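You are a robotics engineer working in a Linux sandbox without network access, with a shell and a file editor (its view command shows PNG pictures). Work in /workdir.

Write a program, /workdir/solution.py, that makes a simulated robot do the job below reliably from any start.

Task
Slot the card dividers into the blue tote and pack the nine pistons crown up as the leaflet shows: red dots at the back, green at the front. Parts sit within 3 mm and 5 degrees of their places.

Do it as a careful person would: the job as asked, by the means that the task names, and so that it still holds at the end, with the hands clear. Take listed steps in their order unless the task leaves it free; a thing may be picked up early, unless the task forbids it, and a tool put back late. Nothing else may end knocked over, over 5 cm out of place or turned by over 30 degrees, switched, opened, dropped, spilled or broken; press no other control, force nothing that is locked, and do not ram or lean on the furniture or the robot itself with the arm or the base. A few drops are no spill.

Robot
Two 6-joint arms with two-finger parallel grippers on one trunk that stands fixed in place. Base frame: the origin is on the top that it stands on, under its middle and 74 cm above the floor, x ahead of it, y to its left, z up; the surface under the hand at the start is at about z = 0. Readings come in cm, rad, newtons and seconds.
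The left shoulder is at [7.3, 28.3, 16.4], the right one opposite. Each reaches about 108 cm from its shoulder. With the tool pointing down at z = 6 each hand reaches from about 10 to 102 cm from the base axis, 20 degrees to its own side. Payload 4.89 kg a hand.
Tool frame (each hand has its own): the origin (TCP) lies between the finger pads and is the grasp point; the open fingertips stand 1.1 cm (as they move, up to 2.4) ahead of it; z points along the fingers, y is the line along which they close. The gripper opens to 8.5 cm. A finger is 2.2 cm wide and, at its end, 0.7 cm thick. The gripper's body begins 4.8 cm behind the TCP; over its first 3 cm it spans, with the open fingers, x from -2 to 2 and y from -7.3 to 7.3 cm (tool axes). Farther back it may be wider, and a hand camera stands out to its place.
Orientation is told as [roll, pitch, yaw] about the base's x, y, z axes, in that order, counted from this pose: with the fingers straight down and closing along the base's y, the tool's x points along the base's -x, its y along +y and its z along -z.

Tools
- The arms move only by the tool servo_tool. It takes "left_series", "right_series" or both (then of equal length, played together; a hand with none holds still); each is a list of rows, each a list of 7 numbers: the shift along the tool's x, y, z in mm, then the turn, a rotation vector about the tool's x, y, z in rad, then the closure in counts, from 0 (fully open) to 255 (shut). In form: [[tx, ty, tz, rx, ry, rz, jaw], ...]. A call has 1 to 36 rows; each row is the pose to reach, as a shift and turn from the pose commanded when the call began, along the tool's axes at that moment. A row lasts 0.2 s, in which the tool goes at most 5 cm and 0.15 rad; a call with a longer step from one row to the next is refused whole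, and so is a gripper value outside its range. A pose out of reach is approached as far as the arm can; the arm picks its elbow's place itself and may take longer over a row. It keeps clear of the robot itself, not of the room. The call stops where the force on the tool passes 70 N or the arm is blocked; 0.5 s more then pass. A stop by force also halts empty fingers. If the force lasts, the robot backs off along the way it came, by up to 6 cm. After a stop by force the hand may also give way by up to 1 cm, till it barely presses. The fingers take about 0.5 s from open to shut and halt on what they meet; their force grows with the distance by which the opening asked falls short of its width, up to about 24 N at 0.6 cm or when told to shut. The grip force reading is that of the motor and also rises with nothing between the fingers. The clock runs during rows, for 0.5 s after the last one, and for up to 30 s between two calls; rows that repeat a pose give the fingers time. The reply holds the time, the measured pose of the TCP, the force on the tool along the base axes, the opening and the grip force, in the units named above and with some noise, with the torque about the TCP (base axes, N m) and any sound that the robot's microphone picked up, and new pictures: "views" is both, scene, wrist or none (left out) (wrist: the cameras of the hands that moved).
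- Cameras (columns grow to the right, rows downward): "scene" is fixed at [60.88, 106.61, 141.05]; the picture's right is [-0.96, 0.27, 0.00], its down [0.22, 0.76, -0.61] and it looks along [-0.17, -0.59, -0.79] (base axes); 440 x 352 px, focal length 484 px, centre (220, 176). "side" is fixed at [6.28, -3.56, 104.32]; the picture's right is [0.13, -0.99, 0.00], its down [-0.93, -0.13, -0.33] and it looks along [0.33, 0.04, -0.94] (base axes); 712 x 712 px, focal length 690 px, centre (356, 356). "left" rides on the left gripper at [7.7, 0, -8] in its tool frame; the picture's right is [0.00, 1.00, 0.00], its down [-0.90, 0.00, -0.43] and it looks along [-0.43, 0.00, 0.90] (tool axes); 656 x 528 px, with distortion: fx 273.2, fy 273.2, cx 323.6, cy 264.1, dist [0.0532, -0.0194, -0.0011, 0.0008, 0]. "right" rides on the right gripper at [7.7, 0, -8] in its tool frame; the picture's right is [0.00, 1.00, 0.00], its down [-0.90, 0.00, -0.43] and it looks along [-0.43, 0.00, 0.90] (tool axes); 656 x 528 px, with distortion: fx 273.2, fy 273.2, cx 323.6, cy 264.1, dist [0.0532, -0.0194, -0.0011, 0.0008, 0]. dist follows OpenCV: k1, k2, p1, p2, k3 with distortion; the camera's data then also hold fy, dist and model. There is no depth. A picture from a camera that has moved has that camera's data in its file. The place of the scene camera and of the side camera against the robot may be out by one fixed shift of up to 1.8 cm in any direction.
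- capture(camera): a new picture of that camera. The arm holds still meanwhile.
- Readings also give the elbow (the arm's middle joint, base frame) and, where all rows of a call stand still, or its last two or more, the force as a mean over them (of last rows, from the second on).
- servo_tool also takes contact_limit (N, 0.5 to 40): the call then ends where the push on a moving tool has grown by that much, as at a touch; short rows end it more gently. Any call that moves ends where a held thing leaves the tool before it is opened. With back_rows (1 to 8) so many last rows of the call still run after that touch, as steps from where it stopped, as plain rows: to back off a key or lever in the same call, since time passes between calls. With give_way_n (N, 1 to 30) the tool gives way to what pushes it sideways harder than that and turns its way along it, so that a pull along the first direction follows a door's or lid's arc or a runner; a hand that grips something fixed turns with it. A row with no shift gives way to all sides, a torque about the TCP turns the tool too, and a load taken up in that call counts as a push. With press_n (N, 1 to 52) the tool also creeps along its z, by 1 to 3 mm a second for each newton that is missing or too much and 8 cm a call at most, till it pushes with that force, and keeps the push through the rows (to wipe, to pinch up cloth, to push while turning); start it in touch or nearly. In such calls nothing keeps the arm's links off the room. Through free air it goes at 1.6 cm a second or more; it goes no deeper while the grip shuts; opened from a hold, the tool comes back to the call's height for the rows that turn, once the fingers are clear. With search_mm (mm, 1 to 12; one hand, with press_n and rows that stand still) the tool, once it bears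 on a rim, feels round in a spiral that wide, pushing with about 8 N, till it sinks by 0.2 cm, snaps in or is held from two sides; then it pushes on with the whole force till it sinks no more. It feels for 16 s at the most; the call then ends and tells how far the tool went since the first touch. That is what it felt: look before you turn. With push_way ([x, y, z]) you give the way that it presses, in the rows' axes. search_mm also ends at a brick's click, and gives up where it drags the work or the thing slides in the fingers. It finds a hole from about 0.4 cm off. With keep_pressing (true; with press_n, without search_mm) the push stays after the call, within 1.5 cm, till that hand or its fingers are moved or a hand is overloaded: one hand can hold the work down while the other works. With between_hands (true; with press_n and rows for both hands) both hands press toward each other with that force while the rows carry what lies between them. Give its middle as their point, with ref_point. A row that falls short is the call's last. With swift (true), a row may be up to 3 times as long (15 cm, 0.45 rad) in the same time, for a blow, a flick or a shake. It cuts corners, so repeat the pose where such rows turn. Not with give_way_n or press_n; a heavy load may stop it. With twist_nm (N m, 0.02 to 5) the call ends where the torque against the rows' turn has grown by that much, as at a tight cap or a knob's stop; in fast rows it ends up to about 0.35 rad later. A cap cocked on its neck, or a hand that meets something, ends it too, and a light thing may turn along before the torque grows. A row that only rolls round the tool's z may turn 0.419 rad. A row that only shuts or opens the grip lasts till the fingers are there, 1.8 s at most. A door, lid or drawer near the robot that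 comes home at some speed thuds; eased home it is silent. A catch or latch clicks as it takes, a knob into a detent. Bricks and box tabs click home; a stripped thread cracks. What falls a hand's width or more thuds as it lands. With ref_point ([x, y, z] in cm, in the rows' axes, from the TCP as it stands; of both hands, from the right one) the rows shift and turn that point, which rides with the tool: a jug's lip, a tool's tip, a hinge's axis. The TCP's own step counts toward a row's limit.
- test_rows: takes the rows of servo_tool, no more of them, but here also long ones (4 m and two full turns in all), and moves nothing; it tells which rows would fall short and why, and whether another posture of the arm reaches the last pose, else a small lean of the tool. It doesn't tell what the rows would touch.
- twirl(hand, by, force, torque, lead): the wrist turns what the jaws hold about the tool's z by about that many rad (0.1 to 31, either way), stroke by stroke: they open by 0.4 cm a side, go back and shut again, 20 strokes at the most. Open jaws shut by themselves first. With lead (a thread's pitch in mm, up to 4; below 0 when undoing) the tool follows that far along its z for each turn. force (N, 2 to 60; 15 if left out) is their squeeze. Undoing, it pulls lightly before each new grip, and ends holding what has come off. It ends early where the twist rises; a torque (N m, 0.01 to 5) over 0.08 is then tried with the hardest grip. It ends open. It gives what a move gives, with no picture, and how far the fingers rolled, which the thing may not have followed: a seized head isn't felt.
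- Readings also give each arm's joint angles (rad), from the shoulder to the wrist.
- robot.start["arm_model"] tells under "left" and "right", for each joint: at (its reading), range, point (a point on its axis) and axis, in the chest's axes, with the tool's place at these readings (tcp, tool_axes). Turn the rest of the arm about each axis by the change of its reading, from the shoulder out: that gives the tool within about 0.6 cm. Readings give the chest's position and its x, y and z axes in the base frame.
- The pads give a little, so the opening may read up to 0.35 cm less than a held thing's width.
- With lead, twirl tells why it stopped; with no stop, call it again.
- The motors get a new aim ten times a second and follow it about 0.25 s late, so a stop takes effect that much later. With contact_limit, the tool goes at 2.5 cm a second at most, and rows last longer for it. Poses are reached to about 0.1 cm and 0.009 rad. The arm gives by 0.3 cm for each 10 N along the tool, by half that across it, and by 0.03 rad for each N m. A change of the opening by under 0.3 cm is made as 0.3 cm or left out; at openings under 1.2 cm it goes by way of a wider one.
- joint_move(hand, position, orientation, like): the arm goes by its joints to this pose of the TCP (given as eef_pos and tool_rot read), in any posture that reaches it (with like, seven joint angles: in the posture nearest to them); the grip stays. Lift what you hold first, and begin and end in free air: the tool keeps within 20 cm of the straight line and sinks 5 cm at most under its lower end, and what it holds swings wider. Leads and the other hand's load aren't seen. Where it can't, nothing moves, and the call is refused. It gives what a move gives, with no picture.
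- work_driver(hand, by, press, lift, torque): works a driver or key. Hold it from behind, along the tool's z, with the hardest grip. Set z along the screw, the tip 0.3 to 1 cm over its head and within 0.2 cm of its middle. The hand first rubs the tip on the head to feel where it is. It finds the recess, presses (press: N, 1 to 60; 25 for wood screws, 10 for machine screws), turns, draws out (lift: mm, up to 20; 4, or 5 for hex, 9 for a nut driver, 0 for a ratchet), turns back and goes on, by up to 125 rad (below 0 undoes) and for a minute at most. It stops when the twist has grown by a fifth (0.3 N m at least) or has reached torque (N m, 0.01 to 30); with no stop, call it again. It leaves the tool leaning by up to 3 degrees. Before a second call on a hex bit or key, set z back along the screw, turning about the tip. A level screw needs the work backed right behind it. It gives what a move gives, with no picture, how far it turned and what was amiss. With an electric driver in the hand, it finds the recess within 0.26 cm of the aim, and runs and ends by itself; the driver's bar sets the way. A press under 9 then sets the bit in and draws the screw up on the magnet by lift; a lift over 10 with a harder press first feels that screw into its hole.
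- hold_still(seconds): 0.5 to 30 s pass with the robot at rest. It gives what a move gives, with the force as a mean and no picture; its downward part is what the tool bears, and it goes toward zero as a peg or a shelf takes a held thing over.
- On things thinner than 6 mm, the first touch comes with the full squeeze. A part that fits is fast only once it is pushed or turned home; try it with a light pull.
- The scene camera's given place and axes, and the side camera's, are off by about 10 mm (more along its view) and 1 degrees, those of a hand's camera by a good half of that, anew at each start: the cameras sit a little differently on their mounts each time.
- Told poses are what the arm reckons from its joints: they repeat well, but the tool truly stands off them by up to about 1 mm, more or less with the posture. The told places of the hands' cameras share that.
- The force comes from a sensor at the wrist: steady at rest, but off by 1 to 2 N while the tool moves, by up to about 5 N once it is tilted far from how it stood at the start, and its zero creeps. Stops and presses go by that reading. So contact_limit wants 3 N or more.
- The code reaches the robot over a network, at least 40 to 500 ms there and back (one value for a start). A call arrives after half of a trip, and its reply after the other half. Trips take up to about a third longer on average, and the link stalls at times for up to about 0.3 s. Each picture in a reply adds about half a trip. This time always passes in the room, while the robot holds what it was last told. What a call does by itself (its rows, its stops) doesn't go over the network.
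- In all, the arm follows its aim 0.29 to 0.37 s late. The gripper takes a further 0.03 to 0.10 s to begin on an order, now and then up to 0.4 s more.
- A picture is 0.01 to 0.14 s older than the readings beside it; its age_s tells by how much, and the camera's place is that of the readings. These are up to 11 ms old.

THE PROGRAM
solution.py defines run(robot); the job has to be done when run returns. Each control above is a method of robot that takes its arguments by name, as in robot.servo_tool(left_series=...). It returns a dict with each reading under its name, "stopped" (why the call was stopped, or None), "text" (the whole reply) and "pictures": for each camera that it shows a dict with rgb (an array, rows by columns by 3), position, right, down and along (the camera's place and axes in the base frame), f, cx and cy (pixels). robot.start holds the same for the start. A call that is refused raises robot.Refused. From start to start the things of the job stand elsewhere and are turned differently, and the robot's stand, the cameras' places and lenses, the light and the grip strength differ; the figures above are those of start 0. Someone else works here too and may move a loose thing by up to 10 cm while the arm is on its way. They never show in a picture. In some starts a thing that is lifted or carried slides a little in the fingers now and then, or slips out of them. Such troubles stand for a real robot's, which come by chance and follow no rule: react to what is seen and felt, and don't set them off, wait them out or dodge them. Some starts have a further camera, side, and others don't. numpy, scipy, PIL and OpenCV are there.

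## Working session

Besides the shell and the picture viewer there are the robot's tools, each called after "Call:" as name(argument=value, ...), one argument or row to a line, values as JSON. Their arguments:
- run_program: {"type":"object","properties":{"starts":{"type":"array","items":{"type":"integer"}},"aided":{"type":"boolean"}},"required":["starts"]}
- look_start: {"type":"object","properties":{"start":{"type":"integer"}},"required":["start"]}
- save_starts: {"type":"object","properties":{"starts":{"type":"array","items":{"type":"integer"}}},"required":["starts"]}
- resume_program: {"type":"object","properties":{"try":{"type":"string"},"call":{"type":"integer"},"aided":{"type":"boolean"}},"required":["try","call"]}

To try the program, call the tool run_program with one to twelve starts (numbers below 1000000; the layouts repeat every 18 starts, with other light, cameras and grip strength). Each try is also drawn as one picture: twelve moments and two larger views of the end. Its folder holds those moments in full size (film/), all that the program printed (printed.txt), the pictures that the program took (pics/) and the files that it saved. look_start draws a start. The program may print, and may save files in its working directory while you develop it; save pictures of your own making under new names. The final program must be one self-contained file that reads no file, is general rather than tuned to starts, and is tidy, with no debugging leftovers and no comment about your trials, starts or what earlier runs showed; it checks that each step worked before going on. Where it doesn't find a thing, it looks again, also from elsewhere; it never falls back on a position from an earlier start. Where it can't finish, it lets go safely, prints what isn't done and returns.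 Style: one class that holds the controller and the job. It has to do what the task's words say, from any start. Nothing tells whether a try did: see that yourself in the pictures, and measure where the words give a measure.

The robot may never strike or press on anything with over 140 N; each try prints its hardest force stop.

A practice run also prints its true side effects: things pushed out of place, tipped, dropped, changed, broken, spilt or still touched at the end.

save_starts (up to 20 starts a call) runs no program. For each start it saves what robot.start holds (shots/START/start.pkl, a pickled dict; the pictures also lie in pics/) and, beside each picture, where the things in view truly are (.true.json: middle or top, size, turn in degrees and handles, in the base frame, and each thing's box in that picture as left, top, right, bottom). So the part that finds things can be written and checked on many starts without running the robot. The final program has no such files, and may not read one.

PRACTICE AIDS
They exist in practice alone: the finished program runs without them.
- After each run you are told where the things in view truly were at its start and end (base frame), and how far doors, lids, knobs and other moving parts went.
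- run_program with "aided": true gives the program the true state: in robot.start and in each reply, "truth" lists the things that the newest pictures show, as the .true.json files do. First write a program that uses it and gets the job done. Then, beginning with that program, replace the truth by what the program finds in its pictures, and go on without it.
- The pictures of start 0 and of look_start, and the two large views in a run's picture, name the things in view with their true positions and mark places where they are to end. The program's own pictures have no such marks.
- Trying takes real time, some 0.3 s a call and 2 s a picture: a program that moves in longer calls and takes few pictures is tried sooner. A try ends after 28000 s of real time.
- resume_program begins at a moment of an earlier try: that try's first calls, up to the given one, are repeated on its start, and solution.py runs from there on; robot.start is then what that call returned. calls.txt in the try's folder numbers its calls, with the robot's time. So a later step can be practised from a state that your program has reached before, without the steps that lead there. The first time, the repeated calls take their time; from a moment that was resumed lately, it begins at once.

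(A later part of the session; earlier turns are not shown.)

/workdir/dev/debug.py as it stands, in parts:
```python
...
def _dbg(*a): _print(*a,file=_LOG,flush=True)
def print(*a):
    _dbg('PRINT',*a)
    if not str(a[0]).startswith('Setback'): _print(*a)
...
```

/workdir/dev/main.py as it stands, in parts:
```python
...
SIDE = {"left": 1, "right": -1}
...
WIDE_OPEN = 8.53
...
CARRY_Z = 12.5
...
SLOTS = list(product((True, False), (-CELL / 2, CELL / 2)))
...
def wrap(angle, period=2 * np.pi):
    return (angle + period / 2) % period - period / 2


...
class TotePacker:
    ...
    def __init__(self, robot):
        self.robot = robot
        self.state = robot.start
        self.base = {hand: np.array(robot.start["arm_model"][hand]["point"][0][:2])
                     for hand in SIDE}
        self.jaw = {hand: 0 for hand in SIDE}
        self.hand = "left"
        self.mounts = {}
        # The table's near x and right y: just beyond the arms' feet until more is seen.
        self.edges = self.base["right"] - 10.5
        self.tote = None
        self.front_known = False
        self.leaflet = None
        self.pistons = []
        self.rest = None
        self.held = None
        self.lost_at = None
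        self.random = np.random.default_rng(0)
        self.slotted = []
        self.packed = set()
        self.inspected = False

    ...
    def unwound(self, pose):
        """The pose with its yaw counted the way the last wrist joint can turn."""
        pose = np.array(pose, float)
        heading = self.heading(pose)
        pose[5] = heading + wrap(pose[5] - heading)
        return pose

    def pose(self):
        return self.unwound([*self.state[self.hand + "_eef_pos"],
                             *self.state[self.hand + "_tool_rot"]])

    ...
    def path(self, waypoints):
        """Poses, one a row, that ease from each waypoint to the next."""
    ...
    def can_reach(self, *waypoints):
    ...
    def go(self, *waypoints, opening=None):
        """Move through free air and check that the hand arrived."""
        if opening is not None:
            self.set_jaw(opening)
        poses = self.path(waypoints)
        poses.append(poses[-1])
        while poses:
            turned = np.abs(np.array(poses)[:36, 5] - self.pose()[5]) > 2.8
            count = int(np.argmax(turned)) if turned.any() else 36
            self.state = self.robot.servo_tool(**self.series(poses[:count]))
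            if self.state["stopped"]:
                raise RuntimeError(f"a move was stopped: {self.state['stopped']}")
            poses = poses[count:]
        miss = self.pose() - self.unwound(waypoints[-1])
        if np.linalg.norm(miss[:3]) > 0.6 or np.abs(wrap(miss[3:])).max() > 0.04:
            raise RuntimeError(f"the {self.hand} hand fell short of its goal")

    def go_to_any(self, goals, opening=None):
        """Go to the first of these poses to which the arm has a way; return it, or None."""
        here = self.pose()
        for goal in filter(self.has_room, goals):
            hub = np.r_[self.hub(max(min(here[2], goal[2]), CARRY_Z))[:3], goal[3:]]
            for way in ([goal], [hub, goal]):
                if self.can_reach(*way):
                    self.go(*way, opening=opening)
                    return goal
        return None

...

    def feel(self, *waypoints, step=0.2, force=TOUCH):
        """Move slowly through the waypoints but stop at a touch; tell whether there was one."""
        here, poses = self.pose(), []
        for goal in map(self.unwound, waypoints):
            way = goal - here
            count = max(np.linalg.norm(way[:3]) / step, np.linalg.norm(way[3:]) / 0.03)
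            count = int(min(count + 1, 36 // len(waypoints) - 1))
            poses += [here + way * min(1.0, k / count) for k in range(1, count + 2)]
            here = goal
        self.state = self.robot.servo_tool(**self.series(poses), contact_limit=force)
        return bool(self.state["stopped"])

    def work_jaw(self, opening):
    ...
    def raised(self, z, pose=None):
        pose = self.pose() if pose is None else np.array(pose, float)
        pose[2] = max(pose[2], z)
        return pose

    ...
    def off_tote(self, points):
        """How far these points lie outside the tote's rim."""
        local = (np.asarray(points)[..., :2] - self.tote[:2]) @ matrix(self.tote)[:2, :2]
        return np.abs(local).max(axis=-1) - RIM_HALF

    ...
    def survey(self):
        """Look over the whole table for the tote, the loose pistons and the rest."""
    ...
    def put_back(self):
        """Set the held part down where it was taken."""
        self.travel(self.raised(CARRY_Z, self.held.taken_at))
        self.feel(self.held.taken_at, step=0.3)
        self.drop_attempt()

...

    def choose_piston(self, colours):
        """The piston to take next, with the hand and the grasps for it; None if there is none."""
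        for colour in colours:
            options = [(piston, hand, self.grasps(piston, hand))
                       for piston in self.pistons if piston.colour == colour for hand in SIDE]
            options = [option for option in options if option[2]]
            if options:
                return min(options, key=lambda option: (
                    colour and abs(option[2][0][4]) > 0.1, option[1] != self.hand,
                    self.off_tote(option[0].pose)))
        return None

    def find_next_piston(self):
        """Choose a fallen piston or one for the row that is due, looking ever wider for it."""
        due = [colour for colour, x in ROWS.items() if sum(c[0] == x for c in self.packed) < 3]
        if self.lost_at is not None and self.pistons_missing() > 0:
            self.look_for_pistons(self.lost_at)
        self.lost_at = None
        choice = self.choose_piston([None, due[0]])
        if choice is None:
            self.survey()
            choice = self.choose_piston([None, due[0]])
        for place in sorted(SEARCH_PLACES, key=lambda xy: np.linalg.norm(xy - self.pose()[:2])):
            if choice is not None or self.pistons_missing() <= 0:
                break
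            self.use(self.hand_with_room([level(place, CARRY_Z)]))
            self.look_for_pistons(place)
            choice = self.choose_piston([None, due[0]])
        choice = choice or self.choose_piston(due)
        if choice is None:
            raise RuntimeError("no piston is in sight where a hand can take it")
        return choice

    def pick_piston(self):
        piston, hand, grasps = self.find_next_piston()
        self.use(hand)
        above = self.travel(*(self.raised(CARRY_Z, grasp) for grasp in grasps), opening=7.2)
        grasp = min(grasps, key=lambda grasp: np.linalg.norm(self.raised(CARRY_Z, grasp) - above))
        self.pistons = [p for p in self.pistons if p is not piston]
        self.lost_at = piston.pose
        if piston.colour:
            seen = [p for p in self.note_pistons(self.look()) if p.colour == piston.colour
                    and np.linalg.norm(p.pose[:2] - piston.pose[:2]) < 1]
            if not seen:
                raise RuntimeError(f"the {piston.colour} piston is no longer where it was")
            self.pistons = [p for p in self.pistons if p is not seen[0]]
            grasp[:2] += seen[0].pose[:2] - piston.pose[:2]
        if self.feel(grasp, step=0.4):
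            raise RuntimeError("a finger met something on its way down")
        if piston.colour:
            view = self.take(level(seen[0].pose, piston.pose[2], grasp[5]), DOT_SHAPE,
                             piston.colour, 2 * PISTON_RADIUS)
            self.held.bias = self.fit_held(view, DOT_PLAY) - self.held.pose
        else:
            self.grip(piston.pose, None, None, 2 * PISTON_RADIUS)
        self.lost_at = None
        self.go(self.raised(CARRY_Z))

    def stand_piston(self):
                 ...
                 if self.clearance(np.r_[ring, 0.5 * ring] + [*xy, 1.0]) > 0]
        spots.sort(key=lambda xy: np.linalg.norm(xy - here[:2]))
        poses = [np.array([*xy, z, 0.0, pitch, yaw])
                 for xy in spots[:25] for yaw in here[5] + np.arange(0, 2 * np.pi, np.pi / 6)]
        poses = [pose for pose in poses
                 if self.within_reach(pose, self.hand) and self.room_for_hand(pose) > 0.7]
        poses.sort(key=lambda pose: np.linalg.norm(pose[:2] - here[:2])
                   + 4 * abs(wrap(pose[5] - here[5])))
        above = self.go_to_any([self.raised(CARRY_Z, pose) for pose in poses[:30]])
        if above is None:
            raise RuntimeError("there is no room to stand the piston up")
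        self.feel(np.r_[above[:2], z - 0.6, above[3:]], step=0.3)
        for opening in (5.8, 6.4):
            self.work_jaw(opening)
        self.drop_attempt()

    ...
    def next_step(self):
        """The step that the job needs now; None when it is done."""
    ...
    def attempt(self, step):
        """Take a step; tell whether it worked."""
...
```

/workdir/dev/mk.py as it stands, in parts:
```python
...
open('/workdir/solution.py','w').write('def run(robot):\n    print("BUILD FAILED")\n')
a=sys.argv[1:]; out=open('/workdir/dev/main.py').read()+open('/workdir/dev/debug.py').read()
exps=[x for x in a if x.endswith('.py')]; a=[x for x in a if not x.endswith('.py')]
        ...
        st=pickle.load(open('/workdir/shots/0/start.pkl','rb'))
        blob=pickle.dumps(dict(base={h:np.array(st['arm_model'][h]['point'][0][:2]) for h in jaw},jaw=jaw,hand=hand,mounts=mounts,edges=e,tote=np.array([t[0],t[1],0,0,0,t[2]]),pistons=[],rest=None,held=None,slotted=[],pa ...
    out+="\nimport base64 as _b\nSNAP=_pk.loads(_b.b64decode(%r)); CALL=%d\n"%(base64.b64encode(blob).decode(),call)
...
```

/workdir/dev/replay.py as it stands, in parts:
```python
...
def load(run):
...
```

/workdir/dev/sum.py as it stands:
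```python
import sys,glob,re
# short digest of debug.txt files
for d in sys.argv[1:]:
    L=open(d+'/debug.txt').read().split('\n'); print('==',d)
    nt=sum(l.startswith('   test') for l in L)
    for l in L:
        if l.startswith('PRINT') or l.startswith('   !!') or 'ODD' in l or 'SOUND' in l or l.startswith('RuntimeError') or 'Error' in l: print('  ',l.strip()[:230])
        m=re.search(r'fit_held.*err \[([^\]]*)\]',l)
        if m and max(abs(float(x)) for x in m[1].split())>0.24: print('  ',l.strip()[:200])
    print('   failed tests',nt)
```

Call:
run_program(
  starts=[9,10,8,17],
  aided=true,
)

```text
start 9: the program ran to its end; ended at 585 s after 337 calls; force stops 0; side effects: none; picture: runs/020_start9/film.png
truly, at the start (base frame, cm): blue piston tote middle [30.4, 0.1, 1.9], turned -85.0 degrees; card divider middle [34.7, 25.9, 2.3], turned -90.0 degrees; card divider middle [34.7, 22.3, 2.3], turned -90.0 degrees; card divider middle [34.7, 18.7, 2.3], turned -90.0 degrees; card divider middle [34.7, 15.1, 2.3], turned -90.0 degrees; red-dot piston middle [24.0, -18.3, 2.4], turned -102.0 degrees; red-dot piston middle [49.0, 31.4, 2.4], turned -12.0 degrees; red-dot piston middle [24.7, -37.9, 2.4], turned 28.0 degrees; yellow-dot piston middle [40.8, -26.4, 2.4], turned 57.0 degrees; yellow-dot piston middle [45.7, -17.5, 2.4], turned 98.0 degrees; yellow-dot piston middle [15.5, 25.8, 2.4], turned 167.0 degrees; green-dot piston middle [34.9, -16.8, 2.4], turned -154.0 degrees; green-dot piston middle [41.2, -39.5, 2.4], turned -111.0 degrees; green-dot piston middle [30.6, -27.6, 2.4], turned -99.0 degrees; tote leaflet middle [60.7, -0.7, 13.3], turned -88.0 degrees; divider rest middle [34.7, 20.5, 1.0], turned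 -90.0 degrees
truly, at the end (base frame, cm): blue piston tote middle [30.2, 0.1, 1.9], turned -85.0 degrees; card divider middle [33.3, 0.3, 2.1], turned -175.0 degrees; card divider middle [27.0, -0.2, 2.1], turned -175.0 degrees; card divider middle [29.9, 3.3, 2.1], turned -85.0 degrees; card divider middle [30.4, -3.1, 2.1], turned -85.0 degrees; red-dot piston middle [36.0, 7.0, 2.8], turned -96.0 degrees; red-dot piston middle [37.0, -5.7, 2.8], turned -7.0 degrees; red-dot piston middle [36.5, 0.6, 2.8], turned 33.0 degrees; yellow-dot piston middle [30.1, 0.1, 2.8], turned 61.0 degrees; yellow-dot piston middle [29.7, 6.5, 2.8], turned 103.0 degrees; yellow-dot piston middle [30.6, -6.3, 2.8], turned -175.0 degrees; green-dot piston middle [23.2, 5.9, 2.8], turned -149.0 degrees; green-dot piston middle [24.3, -6.9, 2.8], turned -106.0 degrees; green-dot piston middle [24.1, -0.7, 2.8], turned -94.0 degrees; tote leaflet middle [60.7, -0.7, 13.3], turned -88.0 degrees
Done: four dividers are slotted and nine pistons are packed.
real time 313 cpu 16 calls 337 []

start 10: the program ran to its end; ended at 521 s after 382 calls; force stops 0; side effects: none; picture: runs/020_start10/film.png
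truly, at the start (base frame, cm): 
truly, at the end (base frame, cm): blue piston tote middle [28.9, 4.4, 1.9], turned -90.0 degrees; card divider middle [32.0, 4.3, 2.1], turned 0.0 degrees; card divider middle [25.6, 4.4, 2.1], turned 180.0 degrees; card divider middle [28.9, 7.6, 2.1], turned -90.0 degrees; card divider middle [28.9, 1.2, 2.1], turned -90.0 degrees; red-dot piston middle [35.3, 10.7, 2.8], turned -34.0 degrees; red-dot piston middle [35.2, -2.0, 2.8], turned -56.0 degrees; red-dot piston middle [35.2, 4.3, 2.8], turned 9.0 degrees; yellow-dot piston middle [28.9, 4.3, 2.8], turned 66.0 degrees; yellow-dot piston middle [28.9, 10.7, 2.8], turned 94.0 degrees; yellow-dot piston middle [16.7, 36.6, 2.4], turned -18.0 degrees; green-dot piston middle [31.8, -11.9, 2.4], turned 177.0 degrees; green-dot piston middle [40.7, -32.6, 2.4], turned -91.0 degrees; green-dot piston middle [27.7, -24.6, 2.4], turned -74.0 degrees; tote leaflet middle [55.7, -4.7, 13.3], turned -92.0 degrees
Not done: 0 of the dividers and 4 of the pistons are not in their places.
real time 362 cpu 13 calls 382 []

start 8: the program ran to its end; ended at 1008 s after 660 calls; force stops 0; side effects: none; picture: runs/020_start8/film.png
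truly, at the start (base frame, cm): blue piston tote middle [20.4, 9.4, 1.9], turned -86.0 degrees; card divider middle [24.7, 35.9, 2.3], turned -90.0 degrees; card divider middle [24.7, 32.3, 2.3], turned -90.0 degrees; card divider middle [24.7, 28.7, 2.3], turned -90.0 degrees; card divider middle [24.7, 25.1, 2.3], turned -90.0 degrees; red-dot piston middle [16.9, -5.6, 2.4], turned -177.0 degrees; red-dot piston middle [40.7, 36.9, 2.4], turned -15.0 degrees; red-dot piston middle [11.4, -26.6, 2.4], turned -9.0 degrees; yellow-dot piston middle [26.7, -16.5, 2.4], turned 51.0 degrees; yellow-dot piston middle [35.9, 0.6, 2.4], turned 89.0 degrees; yellow-dot piston middle [20.6, 45.8, 2.4], turned 143.0 degrees; green-dot piston middle [26.9, -6.9, 2.4], turned 154.0 degrees; green-dot piston middle [36.4, -22.2, 2.4], turned -97.0 degrees; green-dot piston middle [8.5, -11.5, 2.4], turned -93.0 degrees; tote leaflet middle [52.0, -1.2, 13.3], turned -90.0 degrees; divider rest middle [24.7, 30.5, 1.0], turned -90.0 degrees
truly, at the end (base frame, cm): blue piston tote middle [20.3, 9.2, 1.9], turned -86.0 degrees; card divider middle [23.5, 9.5, 2.1], turned 4.0 degrees; card divider middle [17.1, 8.9, 2.1], turned 4.0 degrees; card divider middle [20.1, 12.4, 2.1], turned -86.0 degrees; card divider middle [20.5, 6.0, 2.1], turned -86.0 degrees; red-dot piston middle [26.3, 16.0, 2.8], turned -143.0 degrees; red-dot piston middle [27.1, 3.3, 2.8], turned -25.0 degrees; red-dot piston middle [26.7, 9.6, 2.8], turned -5.0 degrees; yellow-dot piston middle [20.3, 9.3, 2.8], turned 54.0 degrees; yellow-dot piston middle [19.9, 15.6, 2.8], turned 92.0 degrees; yellow-dot piston middle [20.6, 45.8, 2.4], turned 143.0 degrees; green-dot piston middle [26.9, -6.9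, 2.4], turned 154.0 degrees; green-dot piston middle [36.4, -22.2, 2.4], turned -97.0 degrees; green-dot piston middle [8.5, -11.5, 2.4], turned -93.0 degrees; tote leaflet middle [52.0, -1.2, 13.3], turned -90.0 degrees
Not done: 0 of the dividers and 4 of the pistons are not in their places.
real time 537 cpu 18 calls 660 []

start 17: the program ran to its end; ended at 652 s after 330 calls; force stops 0; side effects: none; picture: runs/020_start17/film.png
truly, at the start (base frame, cm): blue piston tote middle [36.3, -0.6, 1.9], turned -90.0 degrees; card divider middle [34.7, 25.9, 2.3], turned -90.0 degrees; card divider middle [34.7, 22.3, 2.3], turned -90.0 degrees; card divider middle [34.7, 18.7, 2.3], turned -90.0 degrees; card divider middle [34.7, 15.1, 2.3], turned -90.0 degrees; red-dot piston middle [20.7, -8.8, 2.4], turned -107.0 degrees; red-dot piston middle [43.1, 35.6, 2.4], turned -51.0 degrees; red-dot piston middle [19.4, -35.6, 2.4], turned -11.0 degrees; yellow-dot piston middle [37.0, -26.3, 2.4], turned 50.0 degrees; yellow-dot piston middle [47.6, -20.7, 2.4], turned 122.0 degrees; yellow-dot piston middle [28.7, 38.8, 2.4], turned 155.0 degrees; green-dot piston middle [31.0, -17.1, 2.4], turned -155.0 degrees; green-dot piston middle [46.7, -32.5, 2.4], turned -103.0 degrees; green-dot piston middle [19.4, -21.2, 2.4], turned -77.0 degrees; tote leaflet middle [63.6, -1.0, 13.3], turned -90.0 degrees; divider rest middle [34.7, 20.5, 1.0], turned -90.0 degrees
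truly, at the end (base frame, cm): blue piston tote middle [36.0, -0.6, 1.9], turned -90.0 degrees; card divider middle [39.3, -0.6, 2.1], turned -180.0 degrees; card divider middle [32.9, -0.6, 2.1], turned -180.0 degrees; card divider middle [36.0, 2.6, 2.1], turned -90.0 degrees; card divider middle [36.0, -3.8, 2.1], turned -90.0 degrees; red-dot piston middle [42.5, 5.8, 2.8], turned -107.0 degrees; red-dot piston middle [42.4, -7.0, 2.8], turned -51.0 degrees; red-dot piston middle [42.4, -0.7, 2.8], turned 94.0 degrees; yellow-dot piston middle [36.0, -0.7, 2.8], turned 50.0 degrees; yellow-dot piston middle [36.1, 5.8, 2.8], turned 122.0 degrees; yellow-dot piston middle [36.1, -6.9, 2.8], turned 147.0 degrees; green-dot piston middle [29.6, 5.8, 2.8], turned -155.0 degrees; green-dot piston middle [29.7, -0.6, 2.8], turned -103.0 degrees; green-dot piston middle [29.7, -7.1, 2.8], turned -77.0 degrees; divider rest middle [34.7, 20.6, 1.0], turned -91.0 degrees; tote leaflet middle [63.6, -1.0, 13.3], turned -90.0 degrees
Done: four dividers are slotted and nine pistons are packed.
real time 322 cpu 16 calls 330 []
```

```bash
cd /workdir; python dev/sum.py runs/020_start{9,10,8,17} | cut -c1-200 | uniq | head -90; grep -n "search\|see_fallen\|look_for\|stand_p" runs/020_start*/debug.txt
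```

```text
== runs/020_start9
   PRINT Setback: the divider jammed.
   [86] fit_held: left card [ 0.858  0.078  0.326  0.004 -0.007  0.005] 0.27 err [0.04 0.1  0.51] card d 0
   PRINT Setback: the fingers did not close on the part.
   PRINT Done: four dividers are slotted and nine pistons are packed.
   PRINT real time 313 cpu 16 calls 337 []
   failed tests 1
== runs/020_start10
   [139] fit_held: right card [ 1.086  0.025  0.294 -0.013 -0.004  0.001] 0.29 err [-0.01  0.14  0.4 ] card d 178
   PRINT Setback: the fingers did not close on the part.
   PRINT Setback: the right arm has no way to [17. 37. 12.].
   PRINT Not done: 0 of the dividers and 4 of the pistons are not in their places.
   PRINT real time 362 cpu 13 calls 382 []
   failed tests 101
== runs/020_start8
   PRINT Setback: the fingers did not close on the part.
   PRINT Not done: 0 of the dividers and 4 of the pistons are not in their places.
   PRINT real time 537 cpu 18 calls 660 []
   failed tests 242
== runs/020_start17
   PRINT Setback: the fingers did not close on the part.
   PRINT Done: four dividers are slotted and nine pistons are packed.
   PRINT real time 322 cpu 16 calls 330 []
   failed tests 0
runs/020_start10/debug.txt:99:   [270] look_for_pistons: [16.8  36.57] missing 0
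runs/020_start17/debug.txt:84:   [254] look_for_pistons: [28.6  38.78] missing 0
runs/020_start8/debug.txt:96:   [266] look_for_pistons: [20.81 45.39] missing 0
runs/020_start8/debug.txt:122:   [305] look_for_pistons: [20.8  45.36] missing 0
runs/020_start8/debug.txt:147:   [342] look_for_pistons: [20.74 45.4 ] missing 0
runs/020_start8/debug.txt:172:   [379] look_for_pistons: [20.78 45.37] missing 0
runs/020_start8/debug.txt:197:   [416] look_for_pistons: [20.87 45.38] missing 0
runs/020_start8/debug.txt:222:   [453] look_for_pistons: [20.83 45.29] missing 0
runs/020_start8/debug.txt:247:   [490] look_for_pistons: [20.81 45.35] missing 0
runs/020_start8/debug.txt:272:   [527] look_for_pistons: [20.81 45.29] missing 0
runs/020_start8/debug.txt:297:   [564] look_for_pistons: [20.8 45.4] missing 0
runs/020_start8/debug.txt:322:   [601] look_for_pistons: [20.81 45.39] missing 0
runs/020_start8/debug.txt:345:   [636] look_for_pistons: [20.82 45.31] missing 0
runs/020_start9/debug.txt:95:   [263] look_for_pistons: [15.47 25.7 ] missing 0
```

```bash
cd /workdir; python - <<'E'
import pickle,numpy as np
for run,lo,hi in (('020_start9',248,275),('020_start8',250,270),('020_start10',255,285)):
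    log=pickle.load(open(f'runs/{run}/log.pkl','rb')); print(run)
    for n,name,kw,r in log[lo:hi]:
        if name=='servo_tool':
            h='left' if 'left_series' in kw else 'right'
            print(n,h,r[h+'_eef_pos'],r[h+'_tool_rot'],r[h+'_opening'],kw[h+'_series'][-1][6],r['stopped'])
E
sed -n 92,110p runs/020_start10/debug.txt
```

```text
020_start9
249 right [15.48, 25.7, 5.57] [0.002, -0.002, 0.787] 7.12 41 None
250 right [15.47, 25.7, 5.57] [0.002, -0.002, 0.787] 4.4 123 None
252 right [15.47, 25.7, 5.57] [0.002, -0.002, 0.787] 6.8 50 None
253 right [15.46, 25.72, 12.51] [0.002, -0.002, 0.787] 6.8 50 None
254 right [15.46, 25.72, 12.51] [0.002, -0.002, 0.787] 6.8 50 None
256 right [19.4, 26.49, 15.01] [0.005, -0.003, -2.944] 8.52 0 None
259 right [14.15, 21.97, 14.96] [-0.002, -0.007, 1.237] 8.52 0 None
262 right [12.87, 28.73, 14.97] [-0.008, 0.0, -0.862] 8.52 0 None
266 right [11.7, 22.07, 12.51] [0.0, -0.002, 0.52] 7.12 41 None
267 right [8.19, 26.46, 12.5] [0.003, -0.002, 0.52] 7.12 41 None
269 right [8.11, 26.46, 5.58] [0.002, 0.0, 0.529] 7.12 41 None
270 right [8.12, 26.44, 5.63] [-0.004, 0.003, 0.528] 5.59 123 None
272 right [8.09, 26.42, 12.43] [-0.002, 0.003, 0.528] 5.59 123 None
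274 right [30.36, -3.48, 12.51] [-0.007, 0.005, 0.873] 5.59 123 None
020_start8
251 right [20.81, 45.39, 7.94] [-0.004, -0.248, 2.096] 4.4 123 None
253 right [20.81, 45.39, 7.94] [-0.004, -0.248, 2.096] 6.89 50 None
254 right [20.81, 45.32, 12.47] [-0.004, -0.248, 2.096] 6.89 50 None
255 right [20.8, 45.31, 12.57] [-0.004, -0.248, 2.096] 6.89 50 None
257 right [24.76, 44.71, 14.97] [0.002, -0.004, 2.948] 8.48 0 None
261 right [21.16, 41.37, 14.99] [-0.002, 0.0, 1.66] 8.48 0 None
265 right [18.91, 42.44, 14.97] [0.0, -0.002, -0.45] 8.48 0 None
020_start10
268 right [41.83, -14.21, 15.06] [-0.007, -0.002, -1.126] 8.53 0 None
269 right [17.7, 35.94, 15.04] [0.003, 0.002, -1.232] 8.53 0 None
280 right [17.71, 35.94, 15.05] [0.003, 0.002, -1.232] 8.53 0 None
   test 260 right hand would fall short: row 6, 7, 8, 9, 10, 11, 12, 13, 14, 15, 16, 17, 18, 19, 20, 21, 22, 23, 24, 25, 26, 27, 28, 29, 30 (row 6: the arm would 
   test 261 right hand would fall short: row 28, 29, 30 (row 28: the arm would meet the other arm; short by 1.0 cm and 0.0 rad; no clear posture reaches the last 
   test 262 right hand would fall short: row 7, 8, 9, 10, 11, 12, 13, 14, 15, 16, 17, 18, 19, 20, 21, 22, 23, 24, 25, 26, 27, 28, 29, 30 (row 7: the arm would mee
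   test 263 right hand would fall short: row 29, 30 (row 29: the arm would meet the other arm; short by 0.8 cm and 0.0 rad; no clear posture reaches the last pose
   test 264 right hand would fall short: row 7, 8, 9, 10, 11, 12, 13, 14, 15, 16, 17, 18, 19, 20, 21, 22, 23, 24, 25, 26 (row 7: the arm would meet the other arm;
   test 265 right hand would fall short: row 29, 30 (row 29: the arm would meet the other arm; short by 1.2 cm and 0.0 rad; no clear posture reaches the last pose
   test 266 right hand would fall short: row 7, 8, 9, 10, 11, 12, 13, 14, 15, 16, 17, 18, 19, 20, 21, 22, 23, 24, 25, 26, 27, 28, 29, 30 (row 7: the arm would mee
   [270] look_for_pistons: [16.8  36.57] missing 0
   test 271 right hand would fall short: row 7, 8, 9, 10, 11, 12, 13, 14, 15, 16, 17, 18, 19, 20, 21, 22, 23, 24, 25, 26, 27, 28, 29, 30 (row 7: the arm would mee
   test 272 right hand would fall short: row 7, 8, 9, 10, 11, 12, 13, 14, 15, 16, 17, 18, 19, 20, 21, 22, 23, 24, 25, 26, 27, 28, 29, 30 (row 7: the arm would mee
   test 273 right hand would fall short: row 8, 9, 10, 11, 12, 13, 14, 15, 16, 17, 18, 19, 20, 21, 22, 23, 24, 25, 26, 27, 28, 29, 30 (row 8: the arm would meet t
   test 274 right hand would fall short: row 7, 8, 9, 10, 11, 12, 13, 14, 15, 16, 17, 18, 19, 20, 21, 22, 23, 24, 25, 26, 27, 28, 29, 30 (row 7: the arm would mee
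   test 275 right hand would fall short: row 7, 8, 9, 10, 11, 12, 13, 14, 15, 16, 17, 18, 19, 20, 21, 22, 23, 24, 25, 26, 27, 28, 29, 30 (row 7: the arm would mee
   test 276 right hand would fall short: row 7, 8, 9, 10, 11, 12, 13, 14, 15, 16, 17, 18, 19, 20, 21, 22, 23, 24, 25, 26, 27, 28, 29, 30 (row 7: the arm would mee
   test 277 right hand would fall short: row 7, 8, 9, 10, 11, 12, 13, 14, 15, 16, 17, 18, 19, 20, 21, 22, 23, 24, 25, 26, 27, 28, 29, 30 (row 7: the arm would mee
   test 278 right hand would fall short: row 8, 9, 10, 11, 12, 13, 14, 15, 16, 17, 18, 19, 20, 21, 22, 23, 24, 25, 26, 27, 28, 29, 30 (row 8: the arm would meet t
PRINT Setback: the right arm has no way to [17. 37. 12.].
   test 281 right hand would fall short: row 7, 8, 9, 10, 11, 12, 13, 14, 15, 16, 17, 18, 19, 20, 21, 22, 23, 24, 25, 26, 27, 28, 29, 30 (row 7: the arm would mee
   test 282 right hand would fall short: row 7, 8, 9, 10, 11, 12, 13, 14, 15, 16, 17, 18, 19, 20, 21, 22, 23, 24, 25, 26, 27, 28, 29, 30 (row 7: the arm would mee
```

```bash
cd /workdir; cat > dev/ed.py <<'E'
# tiny edit helper
class Ed:
    def __init__(e,f='/workdir/dev/main.py'): e.f=f; e.s=open(f).read()
    def rep(e,a,b,cnt=1):
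        assert e.s.count(a)==cnt,(e.s.count(a),a); e.s=e.s.replace(a,b)
    def between(e,a,b,new):
        assert e.s.count(a)==1,(e.s.count(a),a)
        i=e.s.index(a); j=e.s.index(b,i) if b else len(e.s); e.s=e.s[:i]+new+e.s[j:]
    def save(e):
        import ast; ast.parse(e.s); open(e.f,'w').write(e.s)
E
python - <<'E'
import sys; sys.path.insert(0,'dev')
from ed import *
e=Ed(); rep,between=e.rep,e.between
rep("""            poses = poses[count:]
        miss = self.pose() - self.unwound(waypoints[-1])
        if np.linalg.norm(miss[:3]) > 0.6 or np.abs(wrap(miss[3:])).max() > 0.04:
            raise RuntimeError(f"the {self.hand} hand fell short of its goal")
""","""            poses = poses[count:]
        self.confirm_arrival(waypoints[-1])

    def confirm_arrival(self, goal):
        miss = self.pose() - goal
        if np.linalg.norm(miss[:3]) > 0.7 or np.abs(wrap(miss[3:])).max() > 0.05:
            raise RuntimeError(f"the {self.hand} hand fell short of its goal")
""")
between("    def go_to_any(","    def feel(",'''    def go_to_any(self, goals, opening=None, hover=0.0):
        """Go to the first of these poses to which the arm has a way; return it, or None.

        The hand stops over that pose if it lies under the height to hover at.
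        """
        here = self.pose()
        for goal in filter(self.has_room, goals):
            stop = self.raised(hover, goal)
            hub = np.r_[self.hub(max(min(here[2], stop[2]), CARRY_Z))[:3], goal[3:]]
            for way in ([stop], [hub, stop]):
                if self.can_reach(*way, goal):
                    self.go(*way, opening=opening)
                    return goal
        return None

    def travel(self, *goals, opening=None, hover=0.0):
        goal = self.go_to_any(goals, opening, hover)
        if goal is None:
            raise RuntimeError(f"the {self.hand} arm has no way to its goal")
        return goal

''')
rep("""        return bool(self.state["stopped"])
""","""        if not self.state["stopped"]:
            self.confirm_arrival(waypoints[-1])
        return bool(self.state["stopped"])
""")
rep("""        self.travel(self.raised(CARRY_Z, self.held.taken_at))
""","""        self.travel(self.held.taken_at, hover=CARRY_Z)
""")
rep("""        above = self.travel(*(self.raised(CARRY_Z, grasp) for grasp in grasps), opening=7.2)
        grasp = min(grasps, key=lambda grasp: np.linalg.norm(self.raised(CARRY_Z, grasp) - above))
""","""        grasp = self.go_to_any(grasps, 7.2, CARRY_Z)
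        if grasp is None:
            self.barred.append((hand, piston.pose[:2]))
            raise RuntimeError(f"the {hand} arm has no way to the piston")
""")
rep("""        above = self.go_to_any([self.raised(CARRY_Z, pose) for pose in poses[:30]])
        if above is None:
            raise RuntimeError("there is no room to stand the piston up")
        self.feel(np.r_[above[:2], z - 0.6, above[3:]], step=0.3)
""","""        self.feel(self.travel(*poses[:30], hover=CARRY_Z) - [0, 0, 0.5, 0, 0, 0], step=0.3)
""")
rep("""        self.lost_at = None
        self.random""","""        self.lost_at = None
        self.barred = []
        self.random""")
between("    def choose_piston(","    def find_next_piston(",'''    def choose_piston(self, colours):
        """The piston to take next, with the hand and the grasps for it; None if there is none."""
        for colour in colours:
            options = []
            for piston, hand in product([p for p in self.pistons if p.colour == colour], SIDE):
                xy, grasps = piston.pose[:2], self.grasps(piston, hand)
                failures = sum(hand == h and np.linalg.norm(xy - at) < 3 for h, at in self.barred)
                crowded = np.linalg.norm(xy - self.base[hand] * [1, -1]) < 28
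                if grasps and failures < 2:
                    rank = (failures, colour and abs(grasps[0][4]) > 0.1, crowded, hand != self.hand,
                            self.off_tote(xy))
                    options.append((rank, (piston, hand, grasps)))
            if options:
                return min(options, key=lambda option: option[0])[1]
        return None

''')
e.save()
m=Ed('dev/mk.py'); m.rep("front_known=True","barred=[],front_known=True"); m.save()
E
cat > dev/e23.py <<'E'
def experiment(P):
    P.slotted=list(SLOTS); P.lost_at=P.pose(); P.go(P.raised(20),opening=WIDE_OPEN); P.survey()
    for k in range(4):
        step=P.next_step(); _dbg('STEP',step.__name__)
        if not P.attempt(step): P.attempt(P.recover)
E
python dev/mk.py e23.py 012_start9 287
```

```text
(no output)
```

Call:
resume_program(
  try="012_start9",
  call=287,
  aided=true,
)

```text
start 9: the program ran to its end; ended at 546 s after 35 calls; force stops 0; side effects: none; picture: runs/021_start9/film.png
truly, at the start (base frame, cm): blue piston tote middle [30.4, 0.1, 1.9], turned -85.0 degrees; card divider middle [34.7, 25.9, 2.3], turned -90.0 degrees; card divider middle [34.7, 22.3, 2.3], turned -90.0 degrees; card divider middle [34.7, 18.7, 2.3], turned -90.0 degrees; card divider middle [34.7, 15.1, 2.3], turned -90.0 degrees; red-dot piston middle [24.0, -18.3, 2.4], turned -102.0 degrees; red-dot piston middle [49.0, 31.4, 2.4], turned -12.0 degrees; red-dot piston middle [24.7, -37.9, 2.4], turned 28.0 degrees; yellow-dot piston middle [40.8, -26.4, 2.4], turned 57.0 degrees; yellow-dot piston middle [45.7, -17.5, 2.4], turned 98.0 degrees; yellow-dot piston middle [15.5, 25.8, 2.4], turned 167.0 degrees; green-dot piston middle [34.9, -16.8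, 2.4], turned -154.0 degrees; green-dot piston middle [41.2, -39.5, 2.4], turned -111.0 degrees; green-dot piston middle [30.6, -27.6, 2.4], turned -99.0 degrees; tote leaflet middle [60.7, -0.7, 13.3], turned -88.0 degrees; divider rest middle [34.7, 20.5, 1.0], turned -90.0 degrees
truly, at the end (base frame, cm): blue piston tote middle [30.3, 0.2, 1.9], turned -85.0 degrees; card divider middle [33.5, 0.4, 2.1], turned -175.0 degrees; card divider middle [27.1, -0.1, 2.1], turned -175.0 degrees; card divider middle [30.0, 3.3, 2.1], turned -85.0 degrees; card divider middle [30.5, -3.0, 2.1], turned -85.0 degrees; red-dot piston middle [36.1, 7.1, 2.8], turned -97.0 degrees; red-dot piston middle [37.2, -5.6, 2.8], turned -7.0 degrees; red-dot piston middle [36.7, 0.7, 2.8], turned 18.0 degrees; yellow-dot piston middle [30.3, 0.1, 2.8], turned 62.0 degrees; yellow-dot piston middle [29.8, 6.5, 2.8], turned 103.0 degrees; yellow-dot piston middle [30.8, -6.3, 2.8], turned 141.0 degrees; green-dot piston middle [23.4, 6.2, 2.8], turned -149.0 degrees; green-dot piston middle [45.9, -42.4, 2.8], turned -127.0 degrees; green-dot piston middle [23.9, -0.3, 2.8], turned -95.0 degrees; tote leaflet middle [60.7, -0.7, 13.3], turned -88.0 degrees
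real time 22 cpu 7 calls 322 ['hardest press of base, trunk or arm so far: 54 N']
```

```bash
cd /workdir; cut -c1-220 runs/021_start9/debug.txt; python - <<'E'
import pickle
log=pickle.load(open('/workdir/runs/021_start9/log.pkl','rb'))
for n,name,kw,r in log:
    if 'hardest' in r.get('text',''): print(n,name,r['text'][-600:]); break
E
```

```text
   [291] look: ODD [('green-', [45.9, -42.4, 2.8], -127.0, 90, [-0.3, 5.9])]
   [297] survey: [] None [ 50.321 -22.868] [ -4.5 -63. ]
STEP pick_piston
   [306] search: [ 46.798 -43.084   2.777  -0.153   1.558  -0.798] 1.0
   [306] see_fallen: [ 47.757 -43.806   2.791   0.      1.559  -0.646]
   [306] look_for_pistons: [ 41.18 -39.51] missing 0
   !! 308 servo_tool stopped in row 17 (right hand): the arm was blocked; the commanded pos [0.68, 18.48, 71.81] [45.81, -41.16, 13.17]
PRINT Setback: a move was stopped: stopped in row 17 (right hand): the arm was blocked; the commanded pose is now the measured one.
STEP pick_piston
   !! 312 servo_tool stopped in row 3 (right hand): the arm was blocked (forearm on somethi [0.68, 18.48, 71.8] [45.71, -41.07, 13.1]
PRINT Setback: a move was stopped: stopped in row 3 (right hand): the arm was blocked (forearm on something outside); the commanded pose is now the measured one.
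STEP pick_piston
   !! 316 servo_tool stopped in row 3 (right hand): the arm was blocked (forearm on somethi [0.68, 18.48, 71.8] [45.63, -40.99, 13.13]
PRINT Setback: a move was stopped: stopped in row 3 (right hand): the arm was blocked (forearm on something outside); the commanded pose is now the measured one.
STEP pick_piston
   !! 320 servo_tool stopped in row 3 (right hand): the arm was blocked (forearm on somethi [0.68, 18.47, 71.8] [45.47, -40.85, 13.1]
PRINT Setback: a move was stopped: stopped in row 3 (right hand): the arm was blocked (forearm on something outside); the commanded pose is now the measured one.
PRINT real time 22 cpu 7 calls 322 ['hardest press of base, trunk or arm so far: 54 N']
312 servo_tool .3]
right_torque: [0.0, -0.11, -0.05]
right_opening: 7.12
right_grasp_force: 0.0
right_joint angles: [-0.51, 0.052, 0.0, 2.07, 1.658, 1.286, 0.497]
right_elbow: [8.31, -42.51, 58.79]
right joints allow a turn about the tool's z of: [2.443, -3.491]
the right forearm leant on something, up to 58 N
chest position: [-0.01, 0.0, 16.4]
chest axes: [[1.0, 0.0, 0.0001], [0.0, 1.0, -0.0002], [-0.0001, 0.0002, 1.0]]
hardest press of base, trunk or arm so far: 53 N
stops so far: 2
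stopped in row 3 (right hand): the arm was blocked (forearm on something outside); the commanded pose is now the measured one
```

```bash
cd /workdir; python - <<'E'
import pickle,numpy as np
from scipy.spatial.transform import Rotation as R
np.set_printoptions(precision=1,suppress=True)
st=pickle.load(open('shots/9/start.pkl','rb')); am=st['arm_model']['right']
print({k:v for k,v in am.items()})
log=pickle.load(open('/workdir/runs/021_start9/log.pkl','rb'))
for n,name,kw,r in log:
    if n in(308,312,320):
        q=r['right_joint angles']; print(r['right_eef_pos'],r['right_tool_rot'],q)
        T=np.eye(4)
        for j in range(len(q)):
            p=np.array(am['point'][j]); a=np.array(am['axis'][j]); pw=T[:3,:3]@p+T[:3,3]; print('  ',j,pw+[0,0,16.4],np.round(T[:3,:3]@a,2))
            Rm=R.from_rotvec(a*(q[j]-am['at'][j])).as_matrix(); D=np.eye(4); D[:3,:3]=Rm; D[:3,3]=p-Rm@p; T=T@D
E
ls runs/021_start9/film
```

```text
{'at': [-0.02356, 0.20263, 0.0, 1.44182, 1.64462, 1.57062, -0.02391], 'range': [[-2.96706, 2.96706], [-1.65806, 1.95477], [0.0, 0.0], [0.03491, 2.86234], [-1.15192, 4.76475], [-2.96706, 2.96706], [-3.05433, 3.05433]], 'point': [[6.0, -42.0, 0.0], [6.33, -28.2, 0.0], [6.33, -28.2, 0.0], [14.56, -41.5, 41.63], [53.65, -42.43, 38.75], [53.95, -29.73, 38.75], [63.95, -29.97, 28.76]], 'axis': [[0.0, 0.0, 1.0], [0.0236, 0.9997, 0.0], [0.0, 0.0, 0.0], [0.0236, 0.9997, 0.0], [-0.0236, -0.9997, 0.0], [-0.9997, 0.0236, -0.0002], [0.0002, 0.0001, -1.0]], 'slides': [False, False, False, False, False, False, False], 'tcp': [63.95, -29.96, 14.55], 'tool_axes': [[-1.0, -0.0003, -0.0002], [-0.0003, 1.0, 0.0001], [0.0002, 0.0001, -1.0]]}
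[45.81, -41.16, 13.17] [0.003, 0.531, -1.103] [-0.513, 0.045, 0.0, 2.073, 1.667, 1.281, 0.524]
   0 [  6.  -42.   16.4] [0. 0. 1.]
   1 [ 12.8 -30.   16.4] [0.5 0.9 0. ]
   2 [ 12.8 -30.   16.4] [0. 0. 0.]
   3 [  8.  -42.3  58.9] [ 0.5  0.9 -0. ]
   4 [ 37.2 -58.8  38.5] [-0.5 -0.9  0. ]
   5 [ 43.4 -47.7  38.5] [-0.8  0.4  0.4]
   6 [ 49.  -47.6  25.5] [-0.2  0.5 -0.9]
[45.71, -41.07, 13.1] [0.01, 0.538, -1.072] [-0.51, 0.052, 0.0, 2.07, 1.658, 1.286, 0.497]
   0 [  6.  -42.   16.4] [0. 0. 1.]
   1 [ 12.7 -30.   16.4] [0.5 0.9 0. ]
   2 [ 12.7 -30.   16.4] [0. 0. 0.]
   3 [  8.3 -42.5  58.8] [0.5 0.9 0. ]
   4 [ 37.4 -58.8  38.3] [-0.5 -0.9 -0. ]
   5 [ 43.6 -47.7  38.3] [-0.8  0.4  0.5]
   6 [ 49.  -47.5  25.3] [-0.2  0.5 -0.9]
[45.47, -40.85, 13.1] [0.011, 0.555, -1.026] [-0.503, 0.065, 0.0, 2.056, 1.632, 1.295, 0.457]
   0 [  6.  -42.   16.4] [0. 0. 1.]
   1 [ 12.7 -29.9  16.4] [0.5 0.9 0. ]
   2 [ 12.7 -29.9  16.4] [0. 0. 0.]
   3 [  8.8 -42.7  58.8] [0.5 0.9 0. ]
   4 [ 38.  -58.8  38.3] [-0.5 -0.9 -0. ]
   5 [ 44.2 -47.7  38.3] [-0.8  0.4  0.5]
   6 [ 49.2 -47.4  25.1] [-0.3  0.5 -0.8]
00_492s.png
01_492s.png
02_492s.png
03_523s.png
04_523s.png
05_523s.png
06_523s.png
07_523s.png
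08_523s.png
09_546s.png
10_546s.png
11_546s.png
```

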